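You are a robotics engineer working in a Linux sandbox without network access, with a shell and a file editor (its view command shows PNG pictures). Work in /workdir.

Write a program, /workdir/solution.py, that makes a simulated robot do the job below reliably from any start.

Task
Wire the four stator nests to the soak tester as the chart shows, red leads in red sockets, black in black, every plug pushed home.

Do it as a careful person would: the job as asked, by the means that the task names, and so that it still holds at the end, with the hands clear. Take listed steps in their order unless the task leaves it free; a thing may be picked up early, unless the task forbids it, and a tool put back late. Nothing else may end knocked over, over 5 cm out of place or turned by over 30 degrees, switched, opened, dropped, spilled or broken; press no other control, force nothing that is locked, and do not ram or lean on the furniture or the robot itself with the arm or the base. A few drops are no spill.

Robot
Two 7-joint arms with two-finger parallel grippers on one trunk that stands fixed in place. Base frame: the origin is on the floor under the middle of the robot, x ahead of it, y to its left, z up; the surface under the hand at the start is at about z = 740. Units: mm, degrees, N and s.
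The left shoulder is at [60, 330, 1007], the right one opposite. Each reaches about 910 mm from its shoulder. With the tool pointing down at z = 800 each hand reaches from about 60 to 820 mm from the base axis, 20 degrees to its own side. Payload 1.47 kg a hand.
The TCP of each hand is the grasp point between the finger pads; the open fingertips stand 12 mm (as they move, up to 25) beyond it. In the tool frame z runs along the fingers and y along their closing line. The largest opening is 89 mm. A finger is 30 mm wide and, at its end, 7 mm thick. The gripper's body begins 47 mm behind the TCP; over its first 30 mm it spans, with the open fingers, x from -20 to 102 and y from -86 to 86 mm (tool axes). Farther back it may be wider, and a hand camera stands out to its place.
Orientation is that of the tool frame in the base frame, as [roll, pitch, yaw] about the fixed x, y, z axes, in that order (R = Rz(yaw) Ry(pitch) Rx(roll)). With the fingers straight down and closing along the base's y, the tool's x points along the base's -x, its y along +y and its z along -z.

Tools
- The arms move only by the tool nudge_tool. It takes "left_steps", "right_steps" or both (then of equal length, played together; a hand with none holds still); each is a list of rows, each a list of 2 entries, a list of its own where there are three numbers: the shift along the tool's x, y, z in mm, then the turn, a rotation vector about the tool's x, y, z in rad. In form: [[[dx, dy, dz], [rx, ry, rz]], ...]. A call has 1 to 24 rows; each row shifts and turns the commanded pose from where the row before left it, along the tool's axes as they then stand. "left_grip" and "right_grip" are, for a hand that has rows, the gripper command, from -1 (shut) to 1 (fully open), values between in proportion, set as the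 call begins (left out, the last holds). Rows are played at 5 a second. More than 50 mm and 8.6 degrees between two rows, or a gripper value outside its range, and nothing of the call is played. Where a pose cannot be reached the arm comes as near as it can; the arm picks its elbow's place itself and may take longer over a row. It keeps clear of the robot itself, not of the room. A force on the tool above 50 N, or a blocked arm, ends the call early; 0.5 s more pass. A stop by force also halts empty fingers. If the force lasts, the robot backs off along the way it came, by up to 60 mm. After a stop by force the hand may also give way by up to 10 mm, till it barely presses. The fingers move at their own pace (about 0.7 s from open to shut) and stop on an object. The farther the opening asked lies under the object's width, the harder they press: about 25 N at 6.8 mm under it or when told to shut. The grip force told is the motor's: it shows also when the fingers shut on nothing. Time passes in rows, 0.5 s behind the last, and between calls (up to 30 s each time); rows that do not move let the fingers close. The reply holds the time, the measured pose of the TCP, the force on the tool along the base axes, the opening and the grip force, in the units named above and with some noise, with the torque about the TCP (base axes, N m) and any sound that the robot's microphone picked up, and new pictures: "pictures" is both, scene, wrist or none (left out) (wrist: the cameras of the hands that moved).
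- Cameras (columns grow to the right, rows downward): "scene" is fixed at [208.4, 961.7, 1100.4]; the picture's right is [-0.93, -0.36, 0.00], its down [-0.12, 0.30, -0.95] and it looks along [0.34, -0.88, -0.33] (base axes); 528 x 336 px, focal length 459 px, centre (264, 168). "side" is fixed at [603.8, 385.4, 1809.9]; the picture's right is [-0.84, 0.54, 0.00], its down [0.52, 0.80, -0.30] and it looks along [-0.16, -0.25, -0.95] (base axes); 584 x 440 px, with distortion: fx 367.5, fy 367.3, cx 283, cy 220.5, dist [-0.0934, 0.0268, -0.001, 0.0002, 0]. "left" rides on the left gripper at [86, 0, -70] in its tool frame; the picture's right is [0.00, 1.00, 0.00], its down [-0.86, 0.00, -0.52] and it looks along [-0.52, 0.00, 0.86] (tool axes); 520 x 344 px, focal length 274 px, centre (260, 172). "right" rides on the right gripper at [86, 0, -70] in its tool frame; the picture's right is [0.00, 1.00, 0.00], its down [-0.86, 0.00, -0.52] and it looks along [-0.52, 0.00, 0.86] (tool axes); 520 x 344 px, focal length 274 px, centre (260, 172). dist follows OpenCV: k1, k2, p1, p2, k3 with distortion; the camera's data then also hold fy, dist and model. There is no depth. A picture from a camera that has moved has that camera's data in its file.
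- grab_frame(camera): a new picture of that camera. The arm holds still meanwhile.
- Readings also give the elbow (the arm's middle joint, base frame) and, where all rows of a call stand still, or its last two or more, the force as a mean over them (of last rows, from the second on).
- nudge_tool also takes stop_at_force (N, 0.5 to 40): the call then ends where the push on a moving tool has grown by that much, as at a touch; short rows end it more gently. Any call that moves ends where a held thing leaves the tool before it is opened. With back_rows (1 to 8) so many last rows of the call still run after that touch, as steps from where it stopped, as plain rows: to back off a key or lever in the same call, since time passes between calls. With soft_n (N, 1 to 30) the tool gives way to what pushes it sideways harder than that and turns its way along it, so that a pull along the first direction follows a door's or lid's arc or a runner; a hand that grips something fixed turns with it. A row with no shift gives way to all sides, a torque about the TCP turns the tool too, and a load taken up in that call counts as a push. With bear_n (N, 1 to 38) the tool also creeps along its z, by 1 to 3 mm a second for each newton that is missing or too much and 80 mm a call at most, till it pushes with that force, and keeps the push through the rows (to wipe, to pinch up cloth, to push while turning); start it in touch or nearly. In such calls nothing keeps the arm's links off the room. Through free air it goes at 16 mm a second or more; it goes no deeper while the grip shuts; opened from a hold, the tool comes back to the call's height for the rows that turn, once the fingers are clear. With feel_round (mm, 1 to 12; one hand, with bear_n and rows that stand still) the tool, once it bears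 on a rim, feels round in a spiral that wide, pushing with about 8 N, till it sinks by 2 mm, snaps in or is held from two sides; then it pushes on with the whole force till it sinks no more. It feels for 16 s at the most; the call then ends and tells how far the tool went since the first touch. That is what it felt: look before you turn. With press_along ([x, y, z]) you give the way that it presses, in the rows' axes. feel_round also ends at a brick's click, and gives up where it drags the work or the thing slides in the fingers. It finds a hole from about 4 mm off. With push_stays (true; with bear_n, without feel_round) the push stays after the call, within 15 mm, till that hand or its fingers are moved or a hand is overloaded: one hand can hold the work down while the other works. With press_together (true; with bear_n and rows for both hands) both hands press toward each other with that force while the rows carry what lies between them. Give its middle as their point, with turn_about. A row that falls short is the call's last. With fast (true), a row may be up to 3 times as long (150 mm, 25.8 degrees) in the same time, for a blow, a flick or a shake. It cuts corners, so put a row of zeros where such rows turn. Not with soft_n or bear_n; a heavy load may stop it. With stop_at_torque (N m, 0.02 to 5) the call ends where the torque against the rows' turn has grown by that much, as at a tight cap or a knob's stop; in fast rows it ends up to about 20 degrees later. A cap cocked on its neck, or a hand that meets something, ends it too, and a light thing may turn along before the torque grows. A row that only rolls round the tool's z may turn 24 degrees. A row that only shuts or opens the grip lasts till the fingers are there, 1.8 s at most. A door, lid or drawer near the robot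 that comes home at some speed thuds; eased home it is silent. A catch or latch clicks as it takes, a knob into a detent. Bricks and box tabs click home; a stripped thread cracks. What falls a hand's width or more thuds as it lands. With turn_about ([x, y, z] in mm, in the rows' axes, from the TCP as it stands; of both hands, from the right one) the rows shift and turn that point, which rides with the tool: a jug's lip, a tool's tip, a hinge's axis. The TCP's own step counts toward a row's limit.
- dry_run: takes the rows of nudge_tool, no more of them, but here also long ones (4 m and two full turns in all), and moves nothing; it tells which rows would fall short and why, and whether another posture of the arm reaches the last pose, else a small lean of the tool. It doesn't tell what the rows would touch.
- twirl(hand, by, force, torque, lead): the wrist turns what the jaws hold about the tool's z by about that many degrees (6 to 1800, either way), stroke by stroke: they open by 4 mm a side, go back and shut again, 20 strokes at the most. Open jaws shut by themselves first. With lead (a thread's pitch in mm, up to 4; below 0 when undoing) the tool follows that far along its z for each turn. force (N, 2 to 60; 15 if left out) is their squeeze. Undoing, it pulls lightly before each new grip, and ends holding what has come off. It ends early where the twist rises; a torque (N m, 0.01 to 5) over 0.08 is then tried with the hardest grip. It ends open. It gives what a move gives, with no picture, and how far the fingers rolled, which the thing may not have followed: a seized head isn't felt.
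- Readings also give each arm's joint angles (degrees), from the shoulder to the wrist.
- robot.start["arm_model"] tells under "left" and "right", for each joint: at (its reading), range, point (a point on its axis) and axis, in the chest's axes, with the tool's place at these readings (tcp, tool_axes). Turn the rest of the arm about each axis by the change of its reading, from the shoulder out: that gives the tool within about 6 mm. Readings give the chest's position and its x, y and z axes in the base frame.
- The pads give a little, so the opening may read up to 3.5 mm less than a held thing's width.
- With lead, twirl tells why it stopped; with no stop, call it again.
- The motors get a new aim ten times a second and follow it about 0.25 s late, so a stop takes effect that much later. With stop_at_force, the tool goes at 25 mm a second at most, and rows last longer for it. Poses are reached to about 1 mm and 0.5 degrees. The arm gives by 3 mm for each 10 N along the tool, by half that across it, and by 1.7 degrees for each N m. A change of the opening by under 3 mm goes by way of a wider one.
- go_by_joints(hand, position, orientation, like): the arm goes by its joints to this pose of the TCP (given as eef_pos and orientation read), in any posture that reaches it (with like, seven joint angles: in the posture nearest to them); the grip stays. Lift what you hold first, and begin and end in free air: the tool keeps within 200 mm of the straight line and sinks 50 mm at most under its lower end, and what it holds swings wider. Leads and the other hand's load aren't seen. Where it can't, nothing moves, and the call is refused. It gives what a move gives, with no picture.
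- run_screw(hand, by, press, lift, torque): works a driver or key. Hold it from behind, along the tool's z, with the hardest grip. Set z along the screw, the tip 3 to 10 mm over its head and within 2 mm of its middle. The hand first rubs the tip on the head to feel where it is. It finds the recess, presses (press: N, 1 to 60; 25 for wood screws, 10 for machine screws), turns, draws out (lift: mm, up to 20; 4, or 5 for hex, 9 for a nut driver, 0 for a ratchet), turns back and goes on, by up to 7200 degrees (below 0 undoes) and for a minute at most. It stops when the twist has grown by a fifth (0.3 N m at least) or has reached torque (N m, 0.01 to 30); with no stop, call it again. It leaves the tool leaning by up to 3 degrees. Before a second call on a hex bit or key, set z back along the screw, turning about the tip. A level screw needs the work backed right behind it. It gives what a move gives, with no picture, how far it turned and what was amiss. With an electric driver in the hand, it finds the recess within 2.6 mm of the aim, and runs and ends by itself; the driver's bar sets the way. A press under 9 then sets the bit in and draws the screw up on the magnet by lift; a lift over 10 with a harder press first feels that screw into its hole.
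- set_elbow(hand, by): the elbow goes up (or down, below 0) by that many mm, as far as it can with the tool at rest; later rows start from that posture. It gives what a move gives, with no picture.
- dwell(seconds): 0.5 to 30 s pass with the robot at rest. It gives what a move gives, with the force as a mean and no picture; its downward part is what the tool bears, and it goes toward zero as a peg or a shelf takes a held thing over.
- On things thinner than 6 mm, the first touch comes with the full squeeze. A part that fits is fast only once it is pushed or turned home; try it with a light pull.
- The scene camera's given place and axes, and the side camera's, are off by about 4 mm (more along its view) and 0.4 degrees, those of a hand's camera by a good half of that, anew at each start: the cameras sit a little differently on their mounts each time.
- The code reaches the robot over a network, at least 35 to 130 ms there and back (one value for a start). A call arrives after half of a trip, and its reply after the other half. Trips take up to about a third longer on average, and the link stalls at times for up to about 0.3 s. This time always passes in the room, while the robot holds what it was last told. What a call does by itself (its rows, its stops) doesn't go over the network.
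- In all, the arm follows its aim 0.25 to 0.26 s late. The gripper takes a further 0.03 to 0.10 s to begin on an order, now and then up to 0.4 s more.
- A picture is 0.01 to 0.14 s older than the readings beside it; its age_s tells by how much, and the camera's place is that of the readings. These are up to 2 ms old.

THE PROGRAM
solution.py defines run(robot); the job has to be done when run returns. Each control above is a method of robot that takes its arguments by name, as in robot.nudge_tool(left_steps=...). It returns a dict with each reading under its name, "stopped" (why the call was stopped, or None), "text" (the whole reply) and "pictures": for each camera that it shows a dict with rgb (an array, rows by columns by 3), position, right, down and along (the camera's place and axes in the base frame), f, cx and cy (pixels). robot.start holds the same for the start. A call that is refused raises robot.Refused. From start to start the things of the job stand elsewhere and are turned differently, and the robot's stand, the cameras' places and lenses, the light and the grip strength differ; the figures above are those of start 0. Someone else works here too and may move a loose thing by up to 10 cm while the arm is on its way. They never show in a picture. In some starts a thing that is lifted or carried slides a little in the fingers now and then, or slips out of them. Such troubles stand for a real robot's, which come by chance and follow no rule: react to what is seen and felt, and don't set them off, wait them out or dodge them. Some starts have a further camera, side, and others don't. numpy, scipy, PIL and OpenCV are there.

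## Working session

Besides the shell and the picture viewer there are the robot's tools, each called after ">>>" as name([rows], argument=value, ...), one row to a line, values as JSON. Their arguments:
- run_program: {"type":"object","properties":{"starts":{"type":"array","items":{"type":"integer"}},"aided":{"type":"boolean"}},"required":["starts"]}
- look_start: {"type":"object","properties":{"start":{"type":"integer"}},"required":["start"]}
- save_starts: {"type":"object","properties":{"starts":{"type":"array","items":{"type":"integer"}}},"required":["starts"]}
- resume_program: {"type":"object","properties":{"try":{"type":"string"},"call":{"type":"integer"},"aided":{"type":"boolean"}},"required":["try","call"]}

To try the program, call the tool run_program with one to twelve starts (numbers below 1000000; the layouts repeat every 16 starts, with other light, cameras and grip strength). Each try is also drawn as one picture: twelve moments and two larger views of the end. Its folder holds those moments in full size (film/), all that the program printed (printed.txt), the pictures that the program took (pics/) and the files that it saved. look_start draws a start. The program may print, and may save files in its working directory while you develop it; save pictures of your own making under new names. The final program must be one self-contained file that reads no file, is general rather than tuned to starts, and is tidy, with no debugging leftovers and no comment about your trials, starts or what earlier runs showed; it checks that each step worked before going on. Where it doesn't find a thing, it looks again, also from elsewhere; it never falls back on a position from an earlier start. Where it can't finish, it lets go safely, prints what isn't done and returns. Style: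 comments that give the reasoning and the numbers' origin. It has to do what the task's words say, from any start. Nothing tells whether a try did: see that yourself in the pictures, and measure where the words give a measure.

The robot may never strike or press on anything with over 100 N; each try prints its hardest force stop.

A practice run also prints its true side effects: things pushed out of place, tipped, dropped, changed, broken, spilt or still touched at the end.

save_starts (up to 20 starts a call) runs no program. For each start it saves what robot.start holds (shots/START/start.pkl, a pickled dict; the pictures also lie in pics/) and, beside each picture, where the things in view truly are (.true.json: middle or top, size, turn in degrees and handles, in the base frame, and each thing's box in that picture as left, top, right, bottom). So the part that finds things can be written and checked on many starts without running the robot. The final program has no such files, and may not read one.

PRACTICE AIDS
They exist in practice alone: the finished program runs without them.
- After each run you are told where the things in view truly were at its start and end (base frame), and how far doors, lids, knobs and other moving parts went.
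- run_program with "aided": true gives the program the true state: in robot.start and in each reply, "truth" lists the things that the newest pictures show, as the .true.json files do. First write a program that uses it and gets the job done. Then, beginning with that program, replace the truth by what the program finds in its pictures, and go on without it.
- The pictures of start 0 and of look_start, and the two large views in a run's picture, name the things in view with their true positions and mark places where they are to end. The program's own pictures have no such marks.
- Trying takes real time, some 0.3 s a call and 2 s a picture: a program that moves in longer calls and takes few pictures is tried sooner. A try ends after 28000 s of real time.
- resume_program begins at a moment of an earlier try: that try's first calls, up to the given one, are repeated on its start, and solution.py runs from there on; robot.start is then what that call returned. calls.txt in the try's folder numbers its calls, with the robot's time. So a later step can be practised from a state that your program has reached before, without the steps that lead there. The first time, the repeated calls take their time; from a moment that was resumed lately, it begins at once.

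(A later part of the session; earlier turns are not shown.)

```bash
cd /workdir && ls runs/029_start47 | head -80; cat runs/029_start47/say.txt | cut -c1-200 | head -150; cat dev/vv.py
```

```text
calls.txt
end.png
film
film.png
log.txt
pics
printed.txt
s0073.pkl
s0119.pkl
s0199.pkl
s0246.pkl
say.txt
solution.py
v0076.pkl
v0079.pkl
v0083.pkl
v0092.pkl
v0100.pkl
v0107.pkl
v0124.pkl
v0127.pkl
v0130.pkl
v0133.pkl
v0137.pkl
v0143.pkl
v0147.pkl
v0151.pkl
v0159.pkl
v0170.pkl
v0185.pkl
v0196.pkl
v0199.pkl
v0202.pkl
v0205.pkl
v0208.pkl
v0211.pkl
v0215.pkl
v0222.pkl
v0230.pkl
v0251.pkl
v0254.pkl
v0258.pkl
v0265.pkl
v0269.pkl
v0275.pkl
v0293.pkl
v0296.pkl
v0302.pkl
v0304.pkl
v0307.pkl
v0311.pkl
v0313.pkl
v0316.pkl
v0323.pkl
v0326.pkl
[79 70] TAKE [435.0, 387.0] -70 60.0 0 cl 0.0
[83 77] close [0.5, -1.0, 0.0] 0 0.94
[89 84] touch 0.3
[92 86] match 1.61
[92 86] slip -1.0 1 12.4
[95 90] SPREAD [454.0, 523.0] 100 286 0.9 top [420.0, 357.0, 1168.0]
[98 93] CARRY red 1 psi -160.0 0
[104 117] push 6 [1.0, 9.4] False
[105 123] push 18 [3.4, 16.9] False
[106 140] push 18 [4.0, 16.9] False
[107 140] Z red1 2
[107 140] look 107
[111 147] wipe 2 -6.5
[113 151] TROUBLE the plug sits askew in the fingers
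[115 155] AWAY [442.0, 339.0, 788.0] -90
[133 172] TAKE [422.0, 286.0] -118 60.0 0 cl 0.0
[137 178] close [-1.0, -2.2, 0.0] 1 0.89
[140 182] touch 0.1
[143 184] match 1.27
[143 184] slip -4.8 9 12.1
[147 187] match 1.51
[147 187] slip 5.2 0 12.1
[151 190] match 1.49
[151 190] slip -1.5 0 11.8
[154 194] SPREAD [416.0, 482.0] 110 256 0.4 top [420.0, 258.0, 1171.0]
[157 197] CARRY red 1 psi 170.0 0
[161 206] wipe 2 -0.8
[163 208] to 8 0.5
[167 213] push 6 [1.9, 8.4] False
[168 217] push 18 [3.3, 13.6] True
[169 219] push 18 [3.7, 13.6] True
[170 219] Z red1 0
[170 219] look 170
[171 221] !! heard: pop
[174 227] wipe -2 -0.2
[178 232] to 19 1.3
[184 254] push 6 [5.6, 10.6] False
[185 254] look 185
[187 257] TROUBLE the plug sits askew in the fingers
[199 276] votes (0, 0) False [1, 0]
[199 276] votes (0, 1) False [-1, -1]
[199 276] votes (0, 2) False [-1, -1]
[199 276] votes (0, 3) False [-1, -1]
[199 276] votes (0, 4) False [-1, -1]
[199 276] votes (0, 5) False [-1, -1]
[199 276] votes (0, 6) False [-1, -1]
[199 276] votes (0, 7) False [0, -1]
[199 276] votes (1, 0) False [-1, -1]
[199 276] votes (1, 1) False [-1, -1]
[199 276] votes (1, 2) False [-1, -1]
[199 276] votes (1, 3) False [-1, -1]
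[199 276] votes (1, 4) False [-1, -1]
[199 276] votes (1, 5) False [-1, -1]
[199 276] votes (1, 6) False [-1, -1]
[199 276] votes (1, 7) False [0, -1]
[211 285] TAKE [602.0, 405.0] -89 60.0 0 cl 0.0
[215 290] close [0.0, -1.0, 0.0] -1 0.97
[219 296] touch 0.1
[222 298] match 1.48
[222 298] slip -0.7 -1 11.8
[225 302] SPREAD [504.0, 528.0] 90 286 1.2 top [609.0, 380.0, 1173.0]
[228 305] CARRY red 1 psi -130.0 0
[232 312] wipe -2 2.7
[235 316] to 20 0.7
[241 338] push 6 [1.4, 14.0] False
[242 344] push 18 [2.4, 17.6] True
[243 346] push 18 [2.7, 18.1] True
[254 358] loose [(275, 13, 0.96, True)] of 2 2
[254 358] TAKE [510.0, 517.0] 111 60.0 0 cl 0.0
[258 367] close [-0.3, 1.8, 0.0] 0 0.93
[262 372] touch -0.0
[265 374] match 1.33
[265 374] slip -2.9 0 12.5
[269 377] match 1.29
[269 377] slip -1.6 0 12.0
[271 378] CARRY red C psi -160.0 4
[278 407] push 6 [3.5, 10.4] False
[279 424] push 18 [3.5, 12.1] False
[280 431] push 18 [1.3, 15.1] True
[281 432] push 18 [1.2, 15.1] True
[285 437] push 18 [2.2, 15.3] True
[285 437] again 0.5 0.3 12.4
[293 449] Z redC 0
[296 451] votes (0, 0) True [1, 1]
[296 451] votes (0, 1) False [-1, -1]
[296 451] votes (0, 2) False [-1, -1]
[296 451] votes (0, 3) False [-1, -1]
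[296 451] votes (0, 4) False [-1, -1]
[296 451] votes (0, 5) False [-1, -1]
[296 451] votes (0, 6) False [-1, -1]
[296 451] votes (0, 7) False [0, -1]
[296 451] votes (1, 0) False [-1, -1]
[296 451] votes (1, 1) False [-1, -1]
[296 451] votes (1, 2) False [-1, -1]
[296 451] votes (1, 3) False [-1, -1]
[296 451] votes (1, 4) True [1, 1]
[296 451] votes (1, 5) False [-1, -1]
[296 451] votes (1, 6) False [-1, -1]
[296 451] votes (1, 7) False [0, -1]
[302 465] look 302
[304 468] look 304
[307 476] look 307
[311 484] look 311
[313 487] look 313
[316 494] look 316
import pickle,glob,cv2,sys,numpy as np
sys.path.insert(0,'/workdir/dev'); from mont import mont
# vv.py cols scale run n n run n ...
def near(run,n):
    fs=sorted(glob.glob(f'/workdir/runs/{run}/v[0-9]*.pkl')); ns=[int(f[-8:-4]) for f in fs]; k=max(i for i,m in enumerate(ns) if m<=n)
    i=pickle.load(open(fs[k],'rb'))['rgb'][...,::-1].copy(); cv2.putText(i,f'{run[9:]} {ns[k]}',(3,16),0,0.6,(0,255,255),2); return i
L=[]
for a in sys.argv[3:]:
    if a.isdigit(): L.append(near(run,int(a)))
    else: run=a
mont(L,int(sys.argv[1]),'/workdir/out/m.png',float(sys.argv[2]))
```

```bash
cd /workdir && python3 dev/vv.py 3 1 029_start47 92 100 107 151 159 170 185 196 199 && sed -n 345,396p src/a_base.py && sed -n 1,32p src/f_work.py; sed -n 1,110p src/e_plan.py
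```

```text
            place, axes = self.pose
            turned = np.degrees(np.linalg.norm(rotvec(axes.T @ pose[1])))
            if (np.linalg.norm(pose[0] - place) < tolerance and turned < 0.6) or np.linalg.norm(self.force) > 6:
                return
            self.move(pose)
        if np.linalg.norm(pose[0] - self.pose[0]) > tolerance + 1.5:
            raise Trouble(f"the {self.name} hand does not get to its place")

    def shift(self, by, step=40.0, rest=1, **options):
        """Shift the aim by a vector in base axes, whatever the tool bears on."""
        place, axes = self.pose
        rows = self._rows([(place + by, axes)], step, 8.0)
        return self.play(rows + [self.STILL] * rest, **options)

    def grip(self, opening):
        self.play([self.STILL], opening)

    def _by_joints(self, pose, joints):
        angles = Rotation.from_matrix(pose[1]).as_euler("xyz", degrees=True)
        self.link.call("go_by_joints", hand=self.name, position=pose[0].tolist(),
                       orientation=angles.tolist(), like=np.degrees(joints).tolist())

    def travel(self, pose, opening=None):
        """Go to a pose in free air, and arrive in the usual posture: straight
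        if that ends in it, else by the joints, which lets the hand swing wider."""
        joints, way = self.reach(pose), self.between(self.pose, pose, 500, 45)
        if joints is None:
            raise Trouble(f"a pose is out of the {self.name} hand's reach")
        ends = self.track(self.joints, [self.pose, pose])
        usual = ends is not None and np.abs(ends[-1] - joints).max() < np.radians(35)
        if not (usual and self.can_follow(way)):
            try:
                self._by_joints(pose, joints)
                way = [pose]
            except Trouble:
                if not self.can_follow(way):
                    raise
        self.move(*way, opening=opening)

    def look_from(self, place, yaw, tilt):
        """A picture from about there: a place out of reach is drawn toward the shoulder."""
        place, home = np.array(place, float), self.arm.points[0] + [350.0, 0.0, 0.0]
        for _ in range(12):
            pose = camera_pose(place, yaw, tilt)
            if self.reach(pose) is not None:
                break
            place[:2] += 20 * unit((home - place)[:2])
        self.travel(pose, OPENING)
        return self.look()

    def park(self):
        self.travel((np.array([380.0, self.side * 400, 1060.0]), tool_axes(self.yaw(-135), 0)), OPENING)


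# ------------------------------------------------------------- the handwork

def tip_pattern():
    """Weights for a plug's front, in cells of 0.25 from 18 behind its tip: for what is not mat, and for
    what is pale. Seen from behind, 12 of the pin show; the barrel's rim hides the rest."""
    along, across = np.mgrid[-18:4.1:0.25, -6:6.1:0.25]
    side, bare = np.abs(across), (along > -12) & (along < 0)
    parts = bare & (side < 1.4), (along < -12.5) & (side < 5), bare & (side > 3.4), (along > 0.5) & (side < 1.4)
    pin, barrel, beside, ahead = (np.float32(part / part.sum()) for part in parts)
    return 0.75 * (barrel - beside) + 0.25 * (pin - ahead), pin - 0.6 * beside - 0.4 * ahead


def pin_ends(view, place, yaw):
    """Where a gripped plug's tip and its barrel's rim appear on the level of `place`, from there toward yaw."""
    along, across = np.mgrid[-30:25:0.25, -12:12.1:0.25]
    found = []
    for skew in (-12, -6, 0, 6, 12):   # a barrel gripped by its end sits askew
        rgb, _ = view.at(Plug(None, place, yaw + skew).point(along, across))
        blue = blueness(rgb)
        solid = ramp(blue / max(np.percentile(blue, 70), 0.08), 0.75, 0.35)
        pale = 0.6 * np.log(rgb[..., :2].min(2) + 10)
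        match = sum(cv2.matchTemplate(np.float32(values), weights, cv2.TM_CCORR)
                    for values, weights in zip((solid, pale), tip_pattern()))
        _, best, _, (column, row) = cv2.minMaxLoc(match)
        found.append((best, row, pale[:, column + 8:column + 41], solid[:, column + 8:column + 41]))
    best, row, pale, solid = max(found, key=lambda match: match[0])
    say("match", round(float(best), 2))
    if best < 0.85:   # a plug in clear view gives about 1.4
        raise Trouble("the plug cannot be made out between the fingers")
    # The pattern's place is refined to the two sharpest edges: in the pin's 2 mm, and in the barrel's 8.


# ----------------------------------------------------------------- planning

LEAN = 60.0         # of the hand over the cord; its underside is then 15 over the bench
GRIP_BACK = 19.0    # of the fingers' lower corner behind the barrel's front: under 15 their other
                    # corner meets the box before the plug is home, over 22 the barrel sits askew
HOME = 13.7         # the least depth read for a pin that is home; the usual reading is 14.5 to 16.5
HOVER = 48.0        # of a pin over its socket: clear of the standing plugs' 38
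ENTRY = 100.0       # ... where it starts straight down; the longest link's cord allows little more
HANG = 430.0        # of the TCP over the bench, for a lead to hang free from one plug
CLEAR = 225.0       # ... and for the hand to be over everything there, the cords' arches too


def hand_surface():
    """Points on the fingers and on the rest of the hand, in tool axes, as measured in pictures."""
    fingers = [[x, side * (inner + y), z] for x in (-15, -5, 5, 15) for side in (1, -1)
               for inner in (PLUG_RADIUS, OPENING / 2)
               for y, z in ((0, 25), (7, 25), (8, 15), (10, 5), (14, -5), (18, -15), (26, -25))]
    knuckles = itertools.product((-8, 8), (-64, -52, 52, 64), (-33, -49, -65))
    body = [p for p in itertools.product((-38, -19, 0, 19, 38), np.linspace(-52, 52, 9), range(-45, -151, -15))
            if abs(p[0]) == 38 or abs(p[1]) == 52 or p[2] == -45]
    wrist = [46 * heading(a) + z * UP for a in range(0, 360, 20) for z in range(-165, -286, -20)]
    outline = ((-60, -80), (-60, -99), (-60, -118), (-48, -80), (96, -66), (84, -72), (72, -79),
               (102, -75), (107, -85), (58, -95), (45, -108))   # a box on the back, and the camera
    boxes = [[x, y, z] for x, z in outline for y in (-15, 0, 15)]
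    return np.array(fingers, float), np.vstack([list(knuckles), body, wrist, boxes])


class Hold:
    """A plug in the fingers: its tip and the way its pin points, in tool axes."""

    def __init__(self, pose, tip, direction):
        self.tip, self.axis = (tip - pose[0]) @ pose[1], direction @ pose[1]

    @staticmethod
    def usual():
        return Grasp(Plug(None, np.zeros(3), 0)).hold

    @property
    def overhang(self):
        """Of the tip beyond the fingers."""
        return (self.tip - CORNER) @ self.axis

    def points(self):
        return self.tip - np.arange(0, PIN + BARREL + RELIEF, 8)[:, None] * self.axis

    def upright(self, yaw, tip):
        """The tool's pose with the pin straight down, its tip there and the camera toward yaw."""
        axes = tool_axes(yaw, -np.degrees(np.arctan2(self.axis[0], self.axis[2])))
        return tip - axes @ self.tip, axes


class Grasp:
    """A way to take a lying plug. With a skew, the closing fingers turn the plug into line.
    Only the full lean gives a hold with which the plug can be put in."""

    def __init__(self, plug, lean=LEAN, skew=0.0):
        self.plug, self.lean, self.skew, self.yaw = plug, lean, skew, plug.yaw + skew
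        self.opening = OPENING + abs(skew) / 4
        self.pin, axes = heading(self.yaw), tool_axes(self.yaw, lean)
        # The middle of the fingers' ends is over the same spot at every lean, their lower corner on the bench.
        ahead = BARREL / 2 - GRIP_BACK + FINGER_HALF * np.cos(np.radians(LEAN))
        ends = plug.middle + ahead * self.pin + (FINGER_HALF * abs(axes[2, 0]) - PLUG_RADIUS) * UP
        self.pose = ends - FINGER_TIP * axes[:, 2], axes
        self.hold = Hold(self.pose, plug.middle + (BARREL / 2 + PIN) * self.pin, self.pin)

    def above(self, height, back=0.0):
        return self.pose[0] + height * UP - back * self.pin, self.pose[1]

    def clutter(self, survey):
        """How much of other leads lies where the fingers come down and close, 0 to 1."""
        first, last = (-18, 2) if self.lean > 30 else (-14, 18)
        along, across = np.mgrid[first:last, 10:int(self.opening / 2) + 9]
        beside = Plug(None, self.plug.middle, self.yaw)
        return max(survey.grid.sample(survey.leads, beside.point(along, side * across)).mean() for side in (1, -1))


class Planner:
    """Poses and ways for one hand that are within its reach and clear of the things about."""

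    FINGERS, BODY = hand_surface()
    BALL = np.array([unit(p) for p in itertools.product((-1, 0, 1), repeat=3) if any(p)])

    def __init__(self, hand, ground):
        self.hand, self.ground, self.bench = hand, ground, ground.bench

    def room(self, pose, margin, points):
        return self.ground.room(pose[0] + points @ pose[1].T, margin).min()

    def arm_room(self, joints):
        """Of the wrist and the forearm, taken as balls of 60."""
        points = self.hand.arm.forward(joints)[2]
        middles = points[5] + np.array([0, 0.2, 0.4])[:, None] * (points[3] - points[5])
        return self.ground.room(middles[:, None] + 60 * self.BALL, 16).min()

    def fits(self, pose, bend=-90):
        """Whether the hand can work there, the wrist bent by at least that; the fingertips may be down on a surface."""
        if self.room(pose, 8, self.BODY) < 4 or self.room(pose, 4, self.FINGERS) < -1:
            return False
        joints = self.hand.reach(pose)
        return joints is not None and joints[5] > np.radians(bend) and self.arm_room(joints) > 0

    def easy(self, pose):
        """Whether it fits with the wrist well bent and the forearm not turned over.
        A wrist that goes through its straight position comes down on the boxes."""
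        return self.fits(pose, 22) and abs(self.hand.reach(pose)[4]) < np.radians(115)

    def through(self, stops, hold=None):
        """The way through the stops, if it is within reach and no tighter than at its ends; else None."""
```

View /workdir/out/m.png

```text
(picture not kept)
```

```bash
cd /workdir && grep -n -E '^\[?(9[0-9]|10[0-9]|11[0-3]|16[0-9]|17[0-9]|18[0-9]) ' runs/029_start47/log.txt | cut -c1-330 | head -70; head -c 600 runs/029_start47/log.txt
```

```text
14:90 85.2 nudge l n=1 [428.8, 403.5, 766.4] [-179.9, -59.4, -69.7] F[0.0, -0.2, 0.0] w27.6 J[6, 36, -47, 133, 77, 89, -166] 
15:91 86.3 nudge l n=1 [428.7, 403.4, 766.4] [-179.9, -59.4, -69.7] F[0.3, -0.8, 0.5] w12.4 J[6, 36, -47, 133, 77, 89, -166] 
16:93 87.3 nudge l n=2 [426.9, 403.4, 796.8] [-179.9, -59.3, -69.6] F[0.8, 0.1, -0.5] w12.4 J[8, 30, -50, 135, 73, 88, -163] 
17:94 dry ok
18:95 90.1 nudge l n=11 [420.1, 357.3, 1167.8] [179.9, -60.2, -99.9] F[-0.3, -0.2, 0.0] w12.4 J[21, 0, -56, 98, 47, 122, -124] 
19:96 dry ok
20:97 93.3 nudge l n=13 [441.6, 511.0, 1172.3] [-179.6, -60.2, -100.5] F[0.0, -1.4, -0.2] w12.4 J[-19, 36, -52, 57, 64, 152, -137] 
21:98 dry ok
22:99 97.2 nudge l n=16 [483.9, 236.6, 861.4] [179.7, 30.5, -160.1] F[-0.2, 0.3, -1.2] w12.4 J[43, -7, -29, 149, -64, 22, -90] 
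23:101 98.3 nudge l n=3 [484.1, 236.4, 816.3] [-179.9, 30.7, -159.8] F[-0.5, -0.5, 0.2] w12.4 J[41, 3, -29, 148, -78, 15, -74] 
24:102 99.3 nudge l n=2 [484.9, 235.4, 817.8] [-179.9, 30.7, -160.3] F[-0.6, 0.1, -0.6] w12.4 J[41, 3, -29, 148, -77, 14, -75] 
25:103 100.2 nudge l n=2 [484.2, 235.6, 816.7] [179.6, 30.4, -160.0] F[-0.2, -0.2, 0.8] w12.4 J[41, 3, -29, 148, -75, 15, -76] 
26:104 117.4 nudge l n=3 [484.5, 235.3, 806.5] [179.9, 31.3, -161.7] F[1.9, 3.4, 6.9] w11.7 J[39, 5, -28, 146, -85, 13, -68] 
27:105 123.0 nudge l n=3 [487.9, 237.6, 799.5] [-178.2, 29.7, -160.5] F[-0.8, -0.3, 2.0] w12.8 J[38, 8, -29, 146, -85, 9, -69] stopped in row 3 (left hand): it sank and bears again, or is held from two sides; the commanded pose is now the measured one
28:106 139.9 nudge l n=3 [487.7, 235.4, 799.4] [-178.4, 30.1, -160.7] F[1.1, 1.4, 4.8] w12.8 J[36, 7, -27, 145, -86, 10, -67] 
29:108 142.1 nudge l n=8 [485.7, 235.3, 821.0] [-178.1, 29.8, -160.5] F[0.2, 0.6, 0.2] w11.9 J[36, 2, -26, 148, -76, 12, -78] 
30:109 143.5 nudge l n=4 [483.3, 232.8, 918.7] [179.7, 30.4, -160.2] F[0.5, -0.3, 0.7] w11.9 J[40, -16, -22, 148, -51, 31, -102] 
31:110 145.4 nudge l n=7 [471.6, 238.2, 821.3] [-179.8, 30.7, -159.9] F[0.1, -0.7, -0.3] w11.9 J[33, 0, -21, 150, -78, 16, -74] 
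32:111 147.4 nudge l n=7 [472.0, 237.1, 809.6] [-179.8, 30.7, -160.0] F[-0.2, 0.3, 0.0] w11.9 J[33, 2, -21, 149, -82, 15, -69] 
33:112 149.5 nudge l n=8 [471.9, 237.3, 834.7] [-179.8, 30.7, -160.0] F[-0.3, 0.5, 0.7] w11.9 J[33, -3, -20, 151, -73, 18, -80] 
34:113 150.9 nudge l n=4 [482.9, 237.6, 914.9] [-179.9, 30.7, -160.0] F[0.1, -0.3, -0.6] w11.9 J[39, -16, -22, 149, -52, 30, -101] 
72:160 203.9 nudge l n=5 [468.0, 246.4, 819.4] [180.0, 29.7, 170.2] F[0.0, 0.4, -0.9] w11.8 J[-6, 4, 6, 144, -116, -6, -73] 
73:161 205.5 nudge l n=7 [468.9, 246.0, 814.8] [179.9, 30.0, 170.1] F[0.2, -0.3, 1.3] w11.8 J[-10, 5, 10, 142, -126, -5, -63] stopped in row 5 (left hand): the force on the tool changed by as much as was asked; the commanded pose now lies on the row's line, as far along as the tool got
74:162 206.5 nudge l n=2 [468.8, 246.2, 815.9] [179.9, 30.0, 170.1] F[0.4, 0.4, -0.1] w11.8 J[-9, 5, 10, 143, -124, -5, -64] 
75:163 207.7 nudge l n=8 [475.2, 246.5, 815.3] [179.9, 29.9, 170.2] F[-0.9, 0.5, -0.2] w11.8 J[-8, 6, 8, 142, -121, -5, -68] stopped in row 3 (left hand): the force on the tool changed by as much as was asked; the commanded pose now lies on the row's line, as far along as the tool got
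76:164 208.7 nudge l n=2 [484.1, 245.3, 816.9] [-180.0, 30.3, 169.7] F[0.4, 0.1, 0.2] w11.8 J[-8, 7, 8, 140, -122, -5, -68] 
77:165 209.6 nudge l n=2 [482.6, 246.7, 815.0] [179.8, 29.9, 170.1] F[0.6, 0.3, 0.4] w11.8 J[-7, 7, 6, 141, -119, -5, -71] 
78:166 210.6 nudge l n=2 [482.9, 246.0, 815.1] [179.9, 29.9, 169.6] F[0.1, 0.0, 0.1] w11.8 J[-7, 7, 6, 141, -119, -5, -71] 
79:167 213.4 nudge l n=3 [483.8, 246.1, 805.8] [179.9, 31.5, 170.3] F[1.1, 0.4, 0.0] w11.8 J[-19, 10, 21, 139, -136, -2, -52] stopped in row 3 (left hand): it sank and bears again, or is held from two sides; the commanded pose is now the measured one
80:168 217.1 nudge l n=3 [483.2, 246.3, 799.6] [179.8, 34.1, 169.8] F[-0.5, 0.3, 0.0] w11.8 J[-28, 11, 32, 139, -149, 3, -40] heard: snap | stopped in row 3 (left hand): it sank and bears again, or is held from two sides; the commanded pose is now the measured one
81:169 218.8 nudge l n=6 [483.3, 246.2, 799.4] [179.7, 34.5, 169.8] F[-5.3, 2.0, 16.7] w11.8 J[-28, 11, 33, 140, -150, 3, -38] 
82:171 221.0 nudge l n=8 [483.8, 246.1, 816.8] [179.8, 34.1, 169.8] F[0.0, 0.3, -0.3] w11.8 J[-26, 8, 30, 139, -146, 0, -42] heard: pop
83:172 223.4 nudge l n=4 [482.8, 246.0, 915.0] [179.9, 29.8, 170.0] F[0.2, 0.8, 0.0] w11.8 J[-87, -31, 76, 134, -114, -41, -63] 
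84:173 225.3 nudge l n=7 [499.1, 247.6, 819.7] [-179.9, 30.1, 170.1] F[0.3, -0.1, 0.4] w11.8 J[-114, -21, 109, 145, -82, -24, -101] 
85:174 226.8 nudge l n=7 [497.8, 246.6, 814.6] [-179.9, 30.1, 170.1] F[-0.4, 0.3, 0.1] w11.8 J[-114, -22, 109, 146, -78, -25, -104] stopped in row 5 (left hand): the force on the tool changed by as much as was asked; the commanded pose now lies on the row's line, as far along as the tool got
86:175 227.8 nudge l n=2 [497.4, 245.8, 814.9] [-179.8, 30.1, 170.1] F[0.0, 0.0, -0.6] w11.8 J[-113, -22, 109, 146, -78, -25, -104] 
87:176 228.7 nudge l n=2 [497.0, 247.1, 815.8] [-179.9, 30.1, 170.1] F[1.1, -0.1, 0.1] w11.8 J[-113, -22, 108, 146, -78, -25, -104] 
88:177 229.7 nudge l n=2 [497.0, 245.9, 815.5] [179.6, 29.8, 169.7] F[0.5, 0.1, 0.1] w11.8 J[-113, -21, 109, 146, -80, -24, -102] 
89:178 231.8 nudge l n=8 [464.0, 245.8, 816.0] [179.6, 29.8, 169.8] F[-0.3, 0.4, -0.2] w11.8 J[-98, -20, 95, 154, -73, -24, -110] 
90:179 232.8 nudge l n=2 [483.0, 246.3, 814.6] [-179.9, 29.7, 170.0] F[-0.4, -0.7, 0.3] w11.8 J[-109, -20, 105, 149, -76, -24, -107] 
91:180 233.9 nudge l n=2 [483.7, 245.6, 815.5] [179.8, 30.4, 169.8] F[-0.1, -0.8, 0.9] w11.8 J[-107, -21, 104, 150, -73, -25, -109] 
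92:181 234.8 nudge l n=2 [483.3, 247.0, 815.3] [-179.8, 29.8, 170.0] F[0.0, -0.4, 0.3] w11.8 J[-109, -19, 105, 149, -76, -24, -107] 
93:182 235.8 nudge l n=2 [483.4, 247.0, 816.3] [-179.9, 29.8, 170.0] F[-0.6, 0.0, -1.4] w11.8 J[-109, -19, 105, 149, -77, -23, -107] 
94:183 236.7 nudge l n=2 [481.5, 245.8, 815.4] [179.8, 30.4, 169.8] F[0.1, -0.2, 0.6] w11.8 J[-106, -20, 102, 151, -72, -25, -110] 
95:184 253.8 nudge l n=3 [484.6, 251.8, 803.9] [180.0, 30.5, 169.4] F[0.0, -0.3, 4.6] w12.6 J[-110, -27, 106, 150, -69, -31, -112] 
96:186 256.1 nudge l n=8 [483.3, 251.4, 826.8] [179.8, 30.4, 169.3] F[0.5, -0.9, 0.1] w12.6 J[-106, -17, 100, 149, -81, -22, -104] 
97:187 257.4 nudge l n=4 [484.5, 246.7, 916.2] [179.8, 29.9, 169.8] F[1.0, -0.9, 0.2] w12.6 J[-87, -30, 76, 133, -115, -40, -62] 
98:188 263.2 nudge l n=24 [483.8, 245.0, 803.9] [179.8, 29.9, 169.8] F[0.3, -0.3, 1.4] w12.6 J[-109, -25, 106, 150, -70, -28, -109] stopped in row 24 (left hand): the force on the tool changed by as much as was asked; the commanded pose now lies on the row's line, as far along as the tool got
99:189 264.1 nudge l n=1 [483.8, 245.0, 803.9] [179.8, 29.9, 169.8] F[-0.2, -0.2, -0.4] w28.1 J[-109, -25, 106, 150, -70, -28, -109] 
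74 dry ok
75 68.2 nudge l n=9 [559.5, 409.9, 956.6] [-179.8, -31.3, -90.2] F[0.6, 0.5, -0.6] w27.6 J[-6, 16, -18, 101, 34, 80, -125] 
77 dry ok
78 70.1 nudge l n=6 [556.8, 570.3, 955.5] [-179.8, -31.3, -90.3] F[-0.2, 0.2, -0.1] w27.6 J[-22, 33, -20, 77, 34, 95, -136] 
80 74.4 go_by l n=0 [413.4, 447.7, 964.7] [-180.0, -59.9, -70.0] F[0.8, 0.0, -0.6] w27.6 J[12, 1, -60, 130, 50, 90, -138] 
81 75.3 nudge l n=2 [413.5, 447.8, 964.7] [180.0, -60.0, -70.0] F[0.5, -0.6, -0.3] w27.6 J[12, 1, -60, 130, 50, 90, -138] 
82 77.2 nudge l n=6 [412.6, 444.9, 800.8] [179.9, -60.1, -70.0] F[-0.1, 0.2, -0.2] w2
```

```bash
cd /workdir && sed -n 108,170p src/e_plan.py; python3 dev/pp.py 028_start127 | cut -c1-220; grep -E '^(188|189|19[0-3]|23[0-9]|24[0-6]) ' runs/029_start47/log.txt | cut -c1-200
```

```text
    def through(self, stops, hold=None):
        """The way through the stops, if it is within reach and no tighter than at its ends; else None."""
        stops = stops[:1] + [b for a, b in zip(stops, stops[1:]) if np.any(a[0] != b[0])]
        points = np.vstack([self.FINGERS, self.BODY] + ([hold.points()] if hold else []))
        wanted = min(12, self.room(stops[0], 16, points), self.room(stops[-1], 16, points)) - 1
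        legs = list(zip(stops, stops[1:]))
        if any(self.room(pose, 4, points) < -1 or self.room(pose, 16, points) < wanted
               for leg in legs for pose in self.hand.between(*leg, 12, 5)):
            return None
        here = np.linalg.norm(stops[0][0] - self.hand.pose[0]) < 10
        start = self.hand.joints if here else self.hand.reach(stops[0])
        joints = None if start is None else self.hand.track(start, stops)
        if joints is None or any(self.arm_room(j) < 0 for j in joints[1:]):
            return None
        return [pose for leg in legs for pose in self.hand.between(*leg, 500, 45)]

    def route(self, start, goal, hold=None):
        """A way to the goal: straight, or else up, over and down, as low as will do; or None."""
        way = self.through([start, goal], hold)
        for rise in (0, 35, 70, 120, 190):
            level = max(start[0][2], goal[0][2]) + rise
            way = way or self.through([start, *[(np.append(p[:2], level), a) for p, a in (start, goal)], goal], hold)
        return way

    def approach(self, grasp):
        """A pose high over the plug, and one under it that shows the plug just past the fingertips; or None."""
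        if self.easy(grasp.pose) and self.easy(grasp.above(30)):
            for (height, back), nearer in itertools.product(((35, 45), (50, 25), (70, 0)), (0, 50, 100)):
                place, axes = look = grasp.above(height, back)
                high = np.array([place[0] - nearer, place[1], self.bench.floor + CLEAR]), axes
                if (self.fits(look) and self.easy(high) and self.through([high, look])
                        and self.route(look, grasp.above(15))):
                    return high, look
        return None

    def carries(self, grasp, down):
        """Whether a plug can be carried from one grasp to the other. The long way round would wind up its cord."""
        spin = self.hand.twist(down.pose[1]) - self.hand.twist(grasp.pose[1])
        return abs(spin) < 170 and self.easy(down.pose) and self.route(grasp.above(30), down.above(15), grasp.hold)

    def stances(self, socket, hold, best, avoid=()):
        """Headings of the camera with which the hand can push a plug home, the nearest to the best first."""
        found = []
        for twist in range(-210, 141, 10):
            yaw = self.hand.yaw(twist)
            home, entry = (hold.upright(yaw, self.bench.sockets[socket] + h * UP) for h in (-PIN, ENTRY))
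            if self.fits(home) and self.hand.reach(entry) is not None:
                # The camera had better not come down on a standing plug's cord.
                cost = abs(twist - best) / 60 + max(0.0, 8 - self.room(home, 16, self.BODY)) / 25
                found.append((cost + sum(abs(wrap(yaw - other)) < 25 for other in avoid), yaw))
        return [yaw for _, yaw in sorted(found)]

    def hanging(self, place):
        """A pose in which the held lead's other plug hangs over the place, 45 behind the TCP; or None."""
        for yaw in map(self.hand.yaw, (-100, -80, -60, -40)):
            pose = np.append(place[:2], self.bench.floor + HANG) + 45 * heading(yaw), tool_axes(yaw, LEAN)
            if self.hand.reach((pose[0] + [25, 0, 0], pose[1])) is not None:
                return pose
        return None
== 028_start127
79 TAKE [517,318] -70 s-0.5 SP [504,480] 90 286 -0.1 > black 1 -170 f101[0.2,12.9] 15.7 16.3
114 TAKE [525,453] 121 cl 0.01 d260/34 s-1.3 > black C -170 f132[1.4,11.5] 15.5 15.8
147 TAKE [604,-227] 110 s-1.5 SP [601,-367] -70 286 0.2 > black 4 160 f167[1.2,11.3] 15.5 15.4
180 TAKE [619,-369] -58 60 -15 d294/18 s0.5 > black B 160 f199[0.4,9.1] 15.5 15.8
214 TAKE [436,387] -71 s-0.2 SP [504,498] 90 256 0.3 > red 1 -170 f235[2,11.6] 16.4 16.5
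248 TAKE [499,473] 123 d231/25 s-1.1 > red C -170 wipe 1 -0.1 to 18 0.3 f270[2,11.2] 15.4 15.5
285 TAKE [542,-210] 92 s-1.6 SP [553,-332] -80 286 -0.3 > red 4 160 f307[1,10.9] 15.3 15.4
320 TAKE [560,-305] -99 d260/28 s-0 > red B -180 f338[0.5,10.7] 15.7 16.2
353 TAKE [602,404] -90 s-0.5 SP [475,490] 120 286 0.1 > red A 160 f372[2.1,11.1] 15.8 16
385 TAKE [527,448] 141 d226/66 s-0.6 > red 2 160 f403[0.9,11.7] 16 16
418 TAKE [735,-183] 76 s-1.1 SP [617,-337] -90 286 -0.4 > red D 160 f439[1.1,11.6] 15.9 15.9
452 TAKE [672,-346] -81 d300/56 s-1.2 > red 3 -160 f470[0.7,11.1] 15.5 15.5
485 TAKE [663,381] -58 s-0.5 SP [617,480] 90 286 -0.3 > black A 150 f507[1.1,10.9] 15.4 15.5
520 TAKE [627,467] 103 d273/16 s-0.6 > black 2 170 f537[0.5,10.8] 15.6 15.5
550 votes (0,7) True [0,1]
550 votes (1,3) True [0,0]
558 TAKE [466,-247] 81 60 -15 s1 SP [617,-385] -90 286 -0.4 > black D -160 f578[0.7,12.7] 16.2 16.1
591 TAKE [600,-330] -123 d232/58 s0 > black 3 -160 f608[0.6,11.1] 15.8 15.9
621 votes (0,0) True [0,1]
621 votes (1,3) True [0,0]
188 263.2 nudge l n=24 [483.8, 245.0, 803.9] [179.8, 29.9, 169.8] F[0.3, -0.3, 1.4] w12.6 J[-109, -25, 106, 150, -70, -28, -109] stopped in row 24 (left hand): the force on the tool changed by as much
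189 264.1 nudge l n=1 [483.8, 245.0, 803.9] [179.8, 29.9, 169.8] F[-0.2, -0.2, -0.4] w28.1 J[-109, -25, 106, 150, -70, -28, -109] 
190 dry ok
191 265.6 nudge l n=4 [471.8, 250.7, 887.1] [-180.0, 30.0, 169.9] F[0.5, 0.4, 0.0] w28.1 J[-85, -25, 76, 140, -111, -33, -70] 
192 dry ok
193 269.5 nudge l n=3 [471.2, 251.1, 964.2] [179.9, 30.0, 169.8] F[0.1, -0.3, 0.0] w28.1 J[-81, -34, 66, 130, -120, -49, -57] 
231 310.7 nudge l n=5 [505.2, 226.3, 821.5] [-179.8, 29.7, -129.8] F[0.4, -0.3, 0.4] w11.8 J[28, 9, -7, 136, -51, 36, -66] 
232 311.9 nudge l n=7 [505.5, 226.4, 818.9] [-179.8, 29.8, -129.8] F[-0.2, 0.6, 2.1] w11.8 J[28, 9, -7, 136, -51, 36, -65] stopped in row 3 (left hand): the force on the tool changed by as much as was
233 312.9 nudge l n=2 [503.7, 227.4, 819.7] [179.7, 29.2, -130.0] F[0.8, -0.4, 0.8] w11.8 J[28, 9, -7, 136, -50, 36, -67] 
234 313.8 nudge l n=2 [504.5, 227.3, 819.6] [-179.7, 29.2, -130.2] F[0.6, -0.4, -0.4] w11.8 J[28, 9, -7, 137, -51, 35, -66] 
235 316.0 nudge l n=8 [471.0, 226.4, 819.8] [-179.7, 29.2, -130.3] F[0.2, 0.0, -0.6] w11.8 J[29, 4, -6, 143, -52, 36, -63] 
236 316.9 nudge l n=2 [492.1, 227.0, 819.3] [-180.0, 29.6, -129.7] F[0.4, -0.9, 0.5] w11.8 J[28, 7, -6, 139, -51, 36, -64] 
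237 317.9 nudge l n=2 [490.8, 226.7, 821.3] [-179.9, 29.6, -130.2] F[-0.6, 0.4, 0.0] w11.8 J[28, 7, -6, 139, -52, 36, -65] 
238 318.8 nudge l n=2 [490.2, 228.1, 820.4] [-179.9, 29.1, -129.7] F[0.1, 1.2, 0.6] w11.8 J[28, 7, -6, 139, -51, 36, -65] 
239 319.8 nudge l n=2 [490.4, 226.3, 818.9] [179.5, 29.5, -130.5] F[-0.5, 0.7, 0.3] w11.8 J[28, 7, -6, 139, -51, 36, -65] 
240 320.7 nudge l n=2 [491.0, 229.0, 820.4] [-179.9, 29.2, -129.7] F[0.0, -0.3, -0.5] w11.8 J[28, 7, -6, 139, -51, 36, -65] 
241 337.6 nudge l n=3 [489.4, 228.6, 804.6] [-178.8, 30.7, -130.6] F[1.0, 1.0, 1.2] w12.3 J[28, 9, -6, 140, -58, 33, -59] stopped in row 3 (left hand): it sank and bears again, or is held from two sid
242 343.8 nudge l n=3 [490.4, 228.5, 800.7] [-178.5, 31.3, -130.8] F[1.6, -0.3, -3.0] w12.3 J[28, 10, -6, 140, -60, 33, -57] heard: snap | stopped in row 3 (left hand): it sank and bears again, or is 
243 345.5 nudge l n=6 [490.6, 227.9, 800.0] [-178.7, 31.9, -130.6] F[-5.7, 0.5, 16.4] w12.3 J[28, 10, -6, 140, -60, 33, -56] 
244 346.9 nudge l n=1 [490.4, 227.8, 800.3] [-178.9, 32.0, -130.7] F[0.1, -0.7, 2.3] w28.1 J[28, 10, -6, 140, -60, 34, -56] 
245 dry ok
246 348.2 nudge l n=4 [482.9, 218.5, 872.8] [-178.2, 31.2, -130.5] F[0.6, 0.4, 0.3] w28.2 J[29, -2, -3, 140, -48, 41, -69] 
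```

```bash
cd /workdir && cat dev/pp.py; sed -n 1,60p dev/dbg.py
```

```text
import sys,re
# compact print of a run's printed.txt; -q: only the unusual lines; optional call range
q='-q' in sys.argv; A=[a for a in sys.argv[1:] if a!='-q']
runs=[a for a in A if not a.isdigit()]; R=[int(a) for a in A if a.isdigit()] or [0,99999]
sys._k=0
for run in runs:
    lines=[]; cur=['',False]; lines.append(cur)
    def new(t,odd=False):
        global cur; cur=[t,odd]; lines.append(cur)
    def add(t,odd=False): cur[0]+=t; cur[1]|=odd
    for l in open(f'/workdir/runs/{run}/say.txt' if __import__('os').path.exists(f'/workdir/runs/{run}/say.txt') else f'/workdir/runs/{run}/printed.txt'):
        l=l.rstrip().replace('np.float64','').replace('.0,',',').replace('.0]',']').replace('60.0','60').replace('the commanded pose is now the measured one','').replace(', ',',')
        m=re.match(r'\[(\d+) (\d+)\] (\S+)(.*)',l)
        if not m:
            if not l.startswith((' ','left hand:','right hand:','TRUTH','the chart says A to 2,B to 4,C to 1,D to 3')): new(l[:160],True)
            continue
        n,t,k,r=m.groups()
        if not R[0]<=int(n)<=R[1]: continue
        v=[float(x) for x in re.findall(r'-?\d[\d.]*',r)]
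        if k=='close':
            if abs(v[0])+abs(v[1])>5 or abs(v[3])>8 or v[4]<0.6: add(' close'+r,True)
        elif k=='touch':
            if abs(v[0])>1.5: add(' touch'+r,True)
        elif k=='again': add(' again'+r,v[1]<0.8 or abs(v[2]-12.3)>0.8)
        elif k=='match':
            if v[0]<1.0: add(' (c%g)'%v[0],True)
        elif k=='slip' and int(run[:3])>27: add(' s%g'%v[0]+('(tilt %g)'%v[1] if abs(v[1])>1 else '')+('/%g'%v[2] if abs(v[2]-12.3)>0.7 else ''),abs(v[0])>5 or abs(v[1])>2 or cur[0].count(' s')>2)
        elif k=='slip': add(' s%g'%v[0]+('(c%g)'%v[1] if v[1]<1.0 else '')+('/%g'%v[2] if abs(v[2]-12.3)>0.7 else ''),abs(v[0])>5 or v[1]<1.0 or cur[0].count(' s')>2)
        elif k in('TAKE','FETCH','ASIDE'): new(f'{n} {k}'+r.replace(' 60 0 ',' ').replace(' cl 0.0 ',' ').removesuffix(' cl 0.0')[:150]+getattr(sys,'_l','')); sys._l=''
        elif k in('TROUBLE','PULL','!!'): new(f'{n} {k}'+r[:170],True)
        elif k=='loose':
            if r.count('(')!=1: new(f'{n} loose'+r,True)
            else: sys._l=' d%d/%d'%(v[0],v[1])
        elif k=='SPREAD': add(' SP'+r.split(' top')[0])
        elif k=='CARRY': add(' >'+r[:-2].replace('.0','').replace(' psi',''))
        elif k=='push':
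            if v[0]<10: sys._k=0; add(f' f{n}[%g,%g]'%(v[1],v[2])+'!'*('True' in r),v[1]>3 or not 7<v[2]<17)
            else: sys._k+=1; add(' %g'%v[2]+'?'*('False' in r),'False' in r or (sys._k%2==0 and not 14.3<v[2]<17.5))
        elif k=='Z':
            if v[-1]: add(' Z'+r,True)
        elif k=='votes':
            if (('True' in r) and sum(v[2:])<2) or (('False' in r) and sum(v[2:])>-1): new(f'{n} votes'+r,('True' in r)==(sum(v[2:])<1))
        elif k!='look': add(f' {k}'+r,True)
    print('==',run); print('\n'.join(t for t,odd in lines if t and (odd or not q)))


# ---- development only
import pickle as _pk, time as _tm
_S={'n':0,'link':None,'t0':_tm.time(),'cpu':_tm.process_time()}
RESUME=None
def say(*a):
    l=_S['link']
    with open('say.txt','a') as f: print('[%d %.0f]'%(_S['n'],l.now['t'] if l else 0),*[(np.round(x,1).tolist() if isinstance(x,np.ndarray) else x) for x in a],file=f)
def _vd(v):
    d=dict(v.__dict__); d['rgb']=d['rgb'].astype(np.uint8); return d
_call=Link.call
def _c(self,control,**k):
    _S['link']=self; _S['n']+=1
    r=_call(self,control,**k)
    t=r.get('text','')
    with open('log.txt','a') as f:
        if control=='dry_run': f.write('%d dry %s\n'%(_S['n'],'ok' if 'fall short' not in t else t[:300].replace('\n',' | ')))
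        elif control!='grab_frame':
            h='right' if ('right_steps' in k or k.get('hand')=='right') else 'left'
            f.write('%d %.1f %s %s n=%d %s %s F%s w%s J%s %s\n'%(_S['n'],r['t'],control[:5],h[0],len(k.get(h+'_steps',[])),r[h+'_eef_pos'],r[h+'_orientation'],r[h+'_ft_force'],r[h+'_grip_width'],np.round(r[h+'_joint angles']).astype(int).tolist(),' | '.join(l for l in t.split('\n') if 'heard' in l or 'stopped' in l or 'reach' in l)))
    if control!='dry_run':
        for l in t.split('\n'):
            if ('heard' in l and l.strip()!='heard: snap') or 'out of reach' in l: say('!!',l[:200])
    return r
Link.call=_c
_look=Hand.look
def _z(h):
    b=_S.get('bench')
    for t in h.link.now.get('truth') or []:
        if b is not None and t['name'].endswith(' plug') and 775<t['centre'][2]<800:
            d=np.linalg.norm(b.sockets[...,:2]-t['centre'][:2],axis=2); k=np.unravel_index(d.argmin(),d.shape)
            if d.min()<5 and _S.setdefault('z',{}).get(k)!=t['centre'][2]: _S['z'][k]=t['centre'][2]; say('Z',socket_name(k).replace(' ',''),round(t['centre'][2]-782))
def _l(self):
    v=_look(self); _z(self); v.n=_S['n']; v.who=self.name; _pk.dump(_vd(v),open('v%04d.pkl'%_S['n'],'wb')); return v
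Hand.look=_l
_hi=Hand.__init__
def _h(self,link,name):
    _hi(self,link,name); _S.setdefault('hands',{}).setdefault(name,self)
Hand.__init__=_h
_step=Side.step
def _s(self,*a):
    g=self.ground; b=g.bench; _S['bench']=b
    pl=lambda L:[(p.colour,p.middle,p.yaw) for p in L]
    st=dict(bench=b.__dict__,things=g.things.astype(np.int16),table=g.table,standing=set(g.standing),links=list(self.links),begun=self.begun,laid=self.laid,popped=self.hand.link.popped,hand=self.hand.name,err=self.hand.camera_error.copy(),errs={k:h.camera_error.copy() for k,h in _S['hands'].items()},resting=pl(self.resting),grasps=[(pl([q.plug])[0],q.lean,q.skew) for q in self.tried_grasps],stances=self.tried_stances,landings=self.tried_landings,now={k:v for k,v in self.hand.link.now.items() if k not in('pictures','truth')})
    _pk.dump(st,open('s%04d.pkl'%_S['n'],'wb'))
    return _step(self,*a)
Side.step=_s
def _load(robot,run_,n):
    st=_pk.load(open('/workdir/runs/%s/s%04d.pkl'%(run_,n),'rb')); _S['n']=n
    link=Link(robot); link.now={**st['now'],**link.now}; _S['link']=link
    hs={k:Hand(link,k) for k in('left','right')}
    for k in hs: hs[k].camera_error[:]=st['errs'][k]
    b=Bench.__new__(Bench); b.__dict__.update(st['bench']); g=Ground(b); g.things=st['things'].astype(float); g.table=st['table']; g.standing=st['standing']; g._update()
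    s=Side(hs[st['hand']],g,st['links']); s.begun=st['begun']; s.laid=st['laid']; s.tried_stances=st['stances']; s.tried_landings=st['landings']; s.resting=[Plug(*p) for p in st['resting']]; s.tried_grasps=[Grasp(Plug(*p),a,b) for p,a,b in st['grasps']]
    _S['bench']=b
    return s
_run=run
def run(robot):
    try:
```

```bash
cd /workdir && cat runs/029_start47/printed.txt; python3 dev/pp.py 020_start47 025_start47 | cut -c1-200 | head -50; ls runs/020_start47 | head -30 | tr '\n' ' '; grep -E '^(7[0-9]) ' runs/020_start47/log.txt | cut -c1-160; head -80 runs/029_start47/calls.txt | tail -12 | cut -c1-200
```

```text
left hand: the plug sits askew in the fingers
left hand: the plug sits askew in the fingers
the left hand was stopped: stopped in row 2 (left hand): the force on the tool changed by as much as was asked; the commanded pose now lies on the row's line, as far along as the tool got
the left hand was stopped: stopped in row 3 (left hand): the force on the tool changed by as much as was asked; the commanded pose now lies on the row's line, as far along as the tool got
TRUTH  -- -- -- -- r0 -- -- -- | r0 -- -- -- -- -- -- -- |
real 853 s, cpu 11
== 020_start47
79 TAKE [516,319] -71 s-1 SP [504,480] 90 286 -0.1 > black 1 -160 f101[0.3,10.8] 15.5 15.5
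114 TAKE [512,496] 88 d302/18 s-1.75 > black C -160 f137[2.9,10.6] 13.4? 15.7
152 TAKE [604,-227] 110 s-2.5 s0.5 SP [602,-367] -70 286 0.2 > black 4 170 f180[0.7,10.7] 15.3 15.5
193 TAKE [617,-366] -67 d291/15 s-4.25 s-0.25 > black B 170 f218[1.7,10.7] 15.3 15.4
233 TAKE [435,387] -70 s-0.75 SP [504,498] 90 256 0.3 > red 1 -170 f254[0.9,13.1] 16.4? 16.7? Z red1 2
260 TROUBLE the plug does not go home
279 TAKE [632,300] -56 s-1 SP [416,482] 110 256 0.4 > red 1 160 f305[1,13.1] 14.5 14.8
318 TAKE [464,430] 115 d193/71 s1 > red C -170 f338[0.7,11.6] 15.7 16
353 TAKE [542,-210] 92 s-1 SP [554,-332] -80 286 -0.3 > red 4 170 f377[0.4,10.7] 15.4 15.4
390 TAKE [559,-300] -101 d256/33 s0.25 > red B -180 f412[1.9,10.6] 15.1 15.1
427 TAKE [559,416] -83 cl 0.01 s1.25 SP [474,490] 120 286 0.1 > red A 150 f448[0.3,12.1] 16 16.4
461 TAKE [511,477] 138 d258/39 s-1 > red 2 160 f483[2.5,8.7] 14.5 14.9
498 TAKE [736,-183] 76 s1.5 SP [617,-336] -90 286 -0.4 > red D 160 f522[1.1,11.4] 15.8 16.1
535 TAKE [773,-303] -53 d298/160 s0.5 > red 3 -160 f555[0.5,13.1] 16.7 16.8
570 TAKE [627,368] -82 s0.5 SP [617,480] 90 286 -0.3 > black A 150 f594[2.2,10.9] 15.3 15.4
607 TAKE [622,486] 96 d293/8 s-1.25 > black 2 170 f628[0.8,10.8] 14.9 14.8
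641 votes (0,7) True [0,1]
641 votes (1,3) True [0,0]
649 TAKE [466,-247] 83 60 -15 s1.25 SP [617,-384] -90 286 -0.4 > black D -150 f673[1.1,8.4] 14.2 14.7
686 TAKE [611,-322] -120 d225/62 s2 > black 3 -160 f709[1.6,11.2] 15.5 15.7
722 votes (0,0) True [0,1]
722 votes (1,3) True [0,0]
== 025_start47
79 TAKE [435,387] -70 s0.25 SP [714,511] 70 286 0.6 > red A 170 f105[1.7,6.1] 13? 13.6? Z redA 4 wipe 2 -5.1 to 18 1.0 f121[17.9,18.3]
124 TROUBLE the plug sits askew in the fingers AWAY [608,339,787] 240
144 FETCH [582,327] -153 20 0 to [600,323] -120.0 s5.5 s4 s2.5 s4 s3.25 s1.25 SP [433,461] 130 286 0.8 > red A -160 wipe 2 -0.4 to 6 0.2 f202[2.1,11.7] 15.3 15.4
215 TAKE [501,422] 144 cl 0.11 d214/78 touch 2.6 s0.5 > red C 170
232 TROUBLE forced AWAY [428,446,784] 104
254 TAKE [448,436] 97 cl 0.01 d257/45 s0.75 > red C -160 f276[3.8,11.4] 15.7 15.7
297 TAKE [553,330] -70 s-2.5 s-0.5 SP [474,442] 120 286 0.0 > black A 170
322 TROUBLE forced AWAY [550,340,783] -60
343 TAKE [562,324] -74 s-4.25 s0.75 SP [434,413] 130 286 0.3 > black A -160 f372[1.2,7] 13.5 13.8
385 TAKE [446,382] 154 d255/33 s-0.75 > black B 170 f406[3,10.9] 15.3 15.3
427 TAKE [602,405] -90 cl 0.01 s1 SP [519,413] 110 286 0.2 > red B 110 f450[1.3,11.1] 15.7 15.9
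464 FETCH [510,359] 104 20 0 to [520,423] 105.0 d240/55 s-8.25 s-2.5 s0.25 > red 1 40 f504[0.6,9.9] 14.8 14.8
calls.txt end.png film.png log.txt printed.txt s0073.pkl s0106.pkl s0146.pkl s0185.pkl s0227.pkl s0265.pkl s0310.pkl s0347.pkl s0382.pkl s0421.pkl s0453.pkl s0492.pkl s0527.pkl s0564.pkl s0599.pkl s0643.pkl s0678.pkl say.txt solution.py v0005.pkl v0008.pkl v0011.pkl v0014.pkl v0019.pkl v0022.pkl 70 61.7 nudge r n=7 [448.6, -507.4, 986.7] [179.6, -19.1, 89.9] F[0.0, -0.3, 0.1] w27.6 J[20, -2, -53, 115, 15, 77, -127] 
72 dry ok
73 64.2 nudge r n=9 [379.4, -397.4, 1061.3] [180.0, 0.0, 135.3] F[0.5, 0.3, -1.2] w27.6 J[26, -35, -28, 129, -15, 83, -131] 
74 dry ok
75 68.1 nudge l n=9 [559.2, 410.3, 956.1] [179.9, -31.3, -90.0] F[0.5, 0.6, -0.2] w27.3 J[-6, 16, -18, 101, 34, 80, -125] 
77 dry ok
78 69.9 nudge l n=5 [557.3, 571.7, 956.6] [-179.9, -31.1, -90.0] F[0.2, -0.2, 0.2] w27.3 J[-21, 34, -23, 76, 35, 95, -136] 
69 61.2 s dry_run
70 63.3 s nudge_tool
71 63.4 s grab_frame
72 63.5 s dry_run
73 65.8 s nudge_tool
74 65.9 s dry_run
75 68.2 s nudge_tool
76 68.3 s grab_frame
77 68.3 s dry_run
78 70.1 s nudge_tool
79 70.1 s grab_frame
80 74.4 s go_by_joints
```

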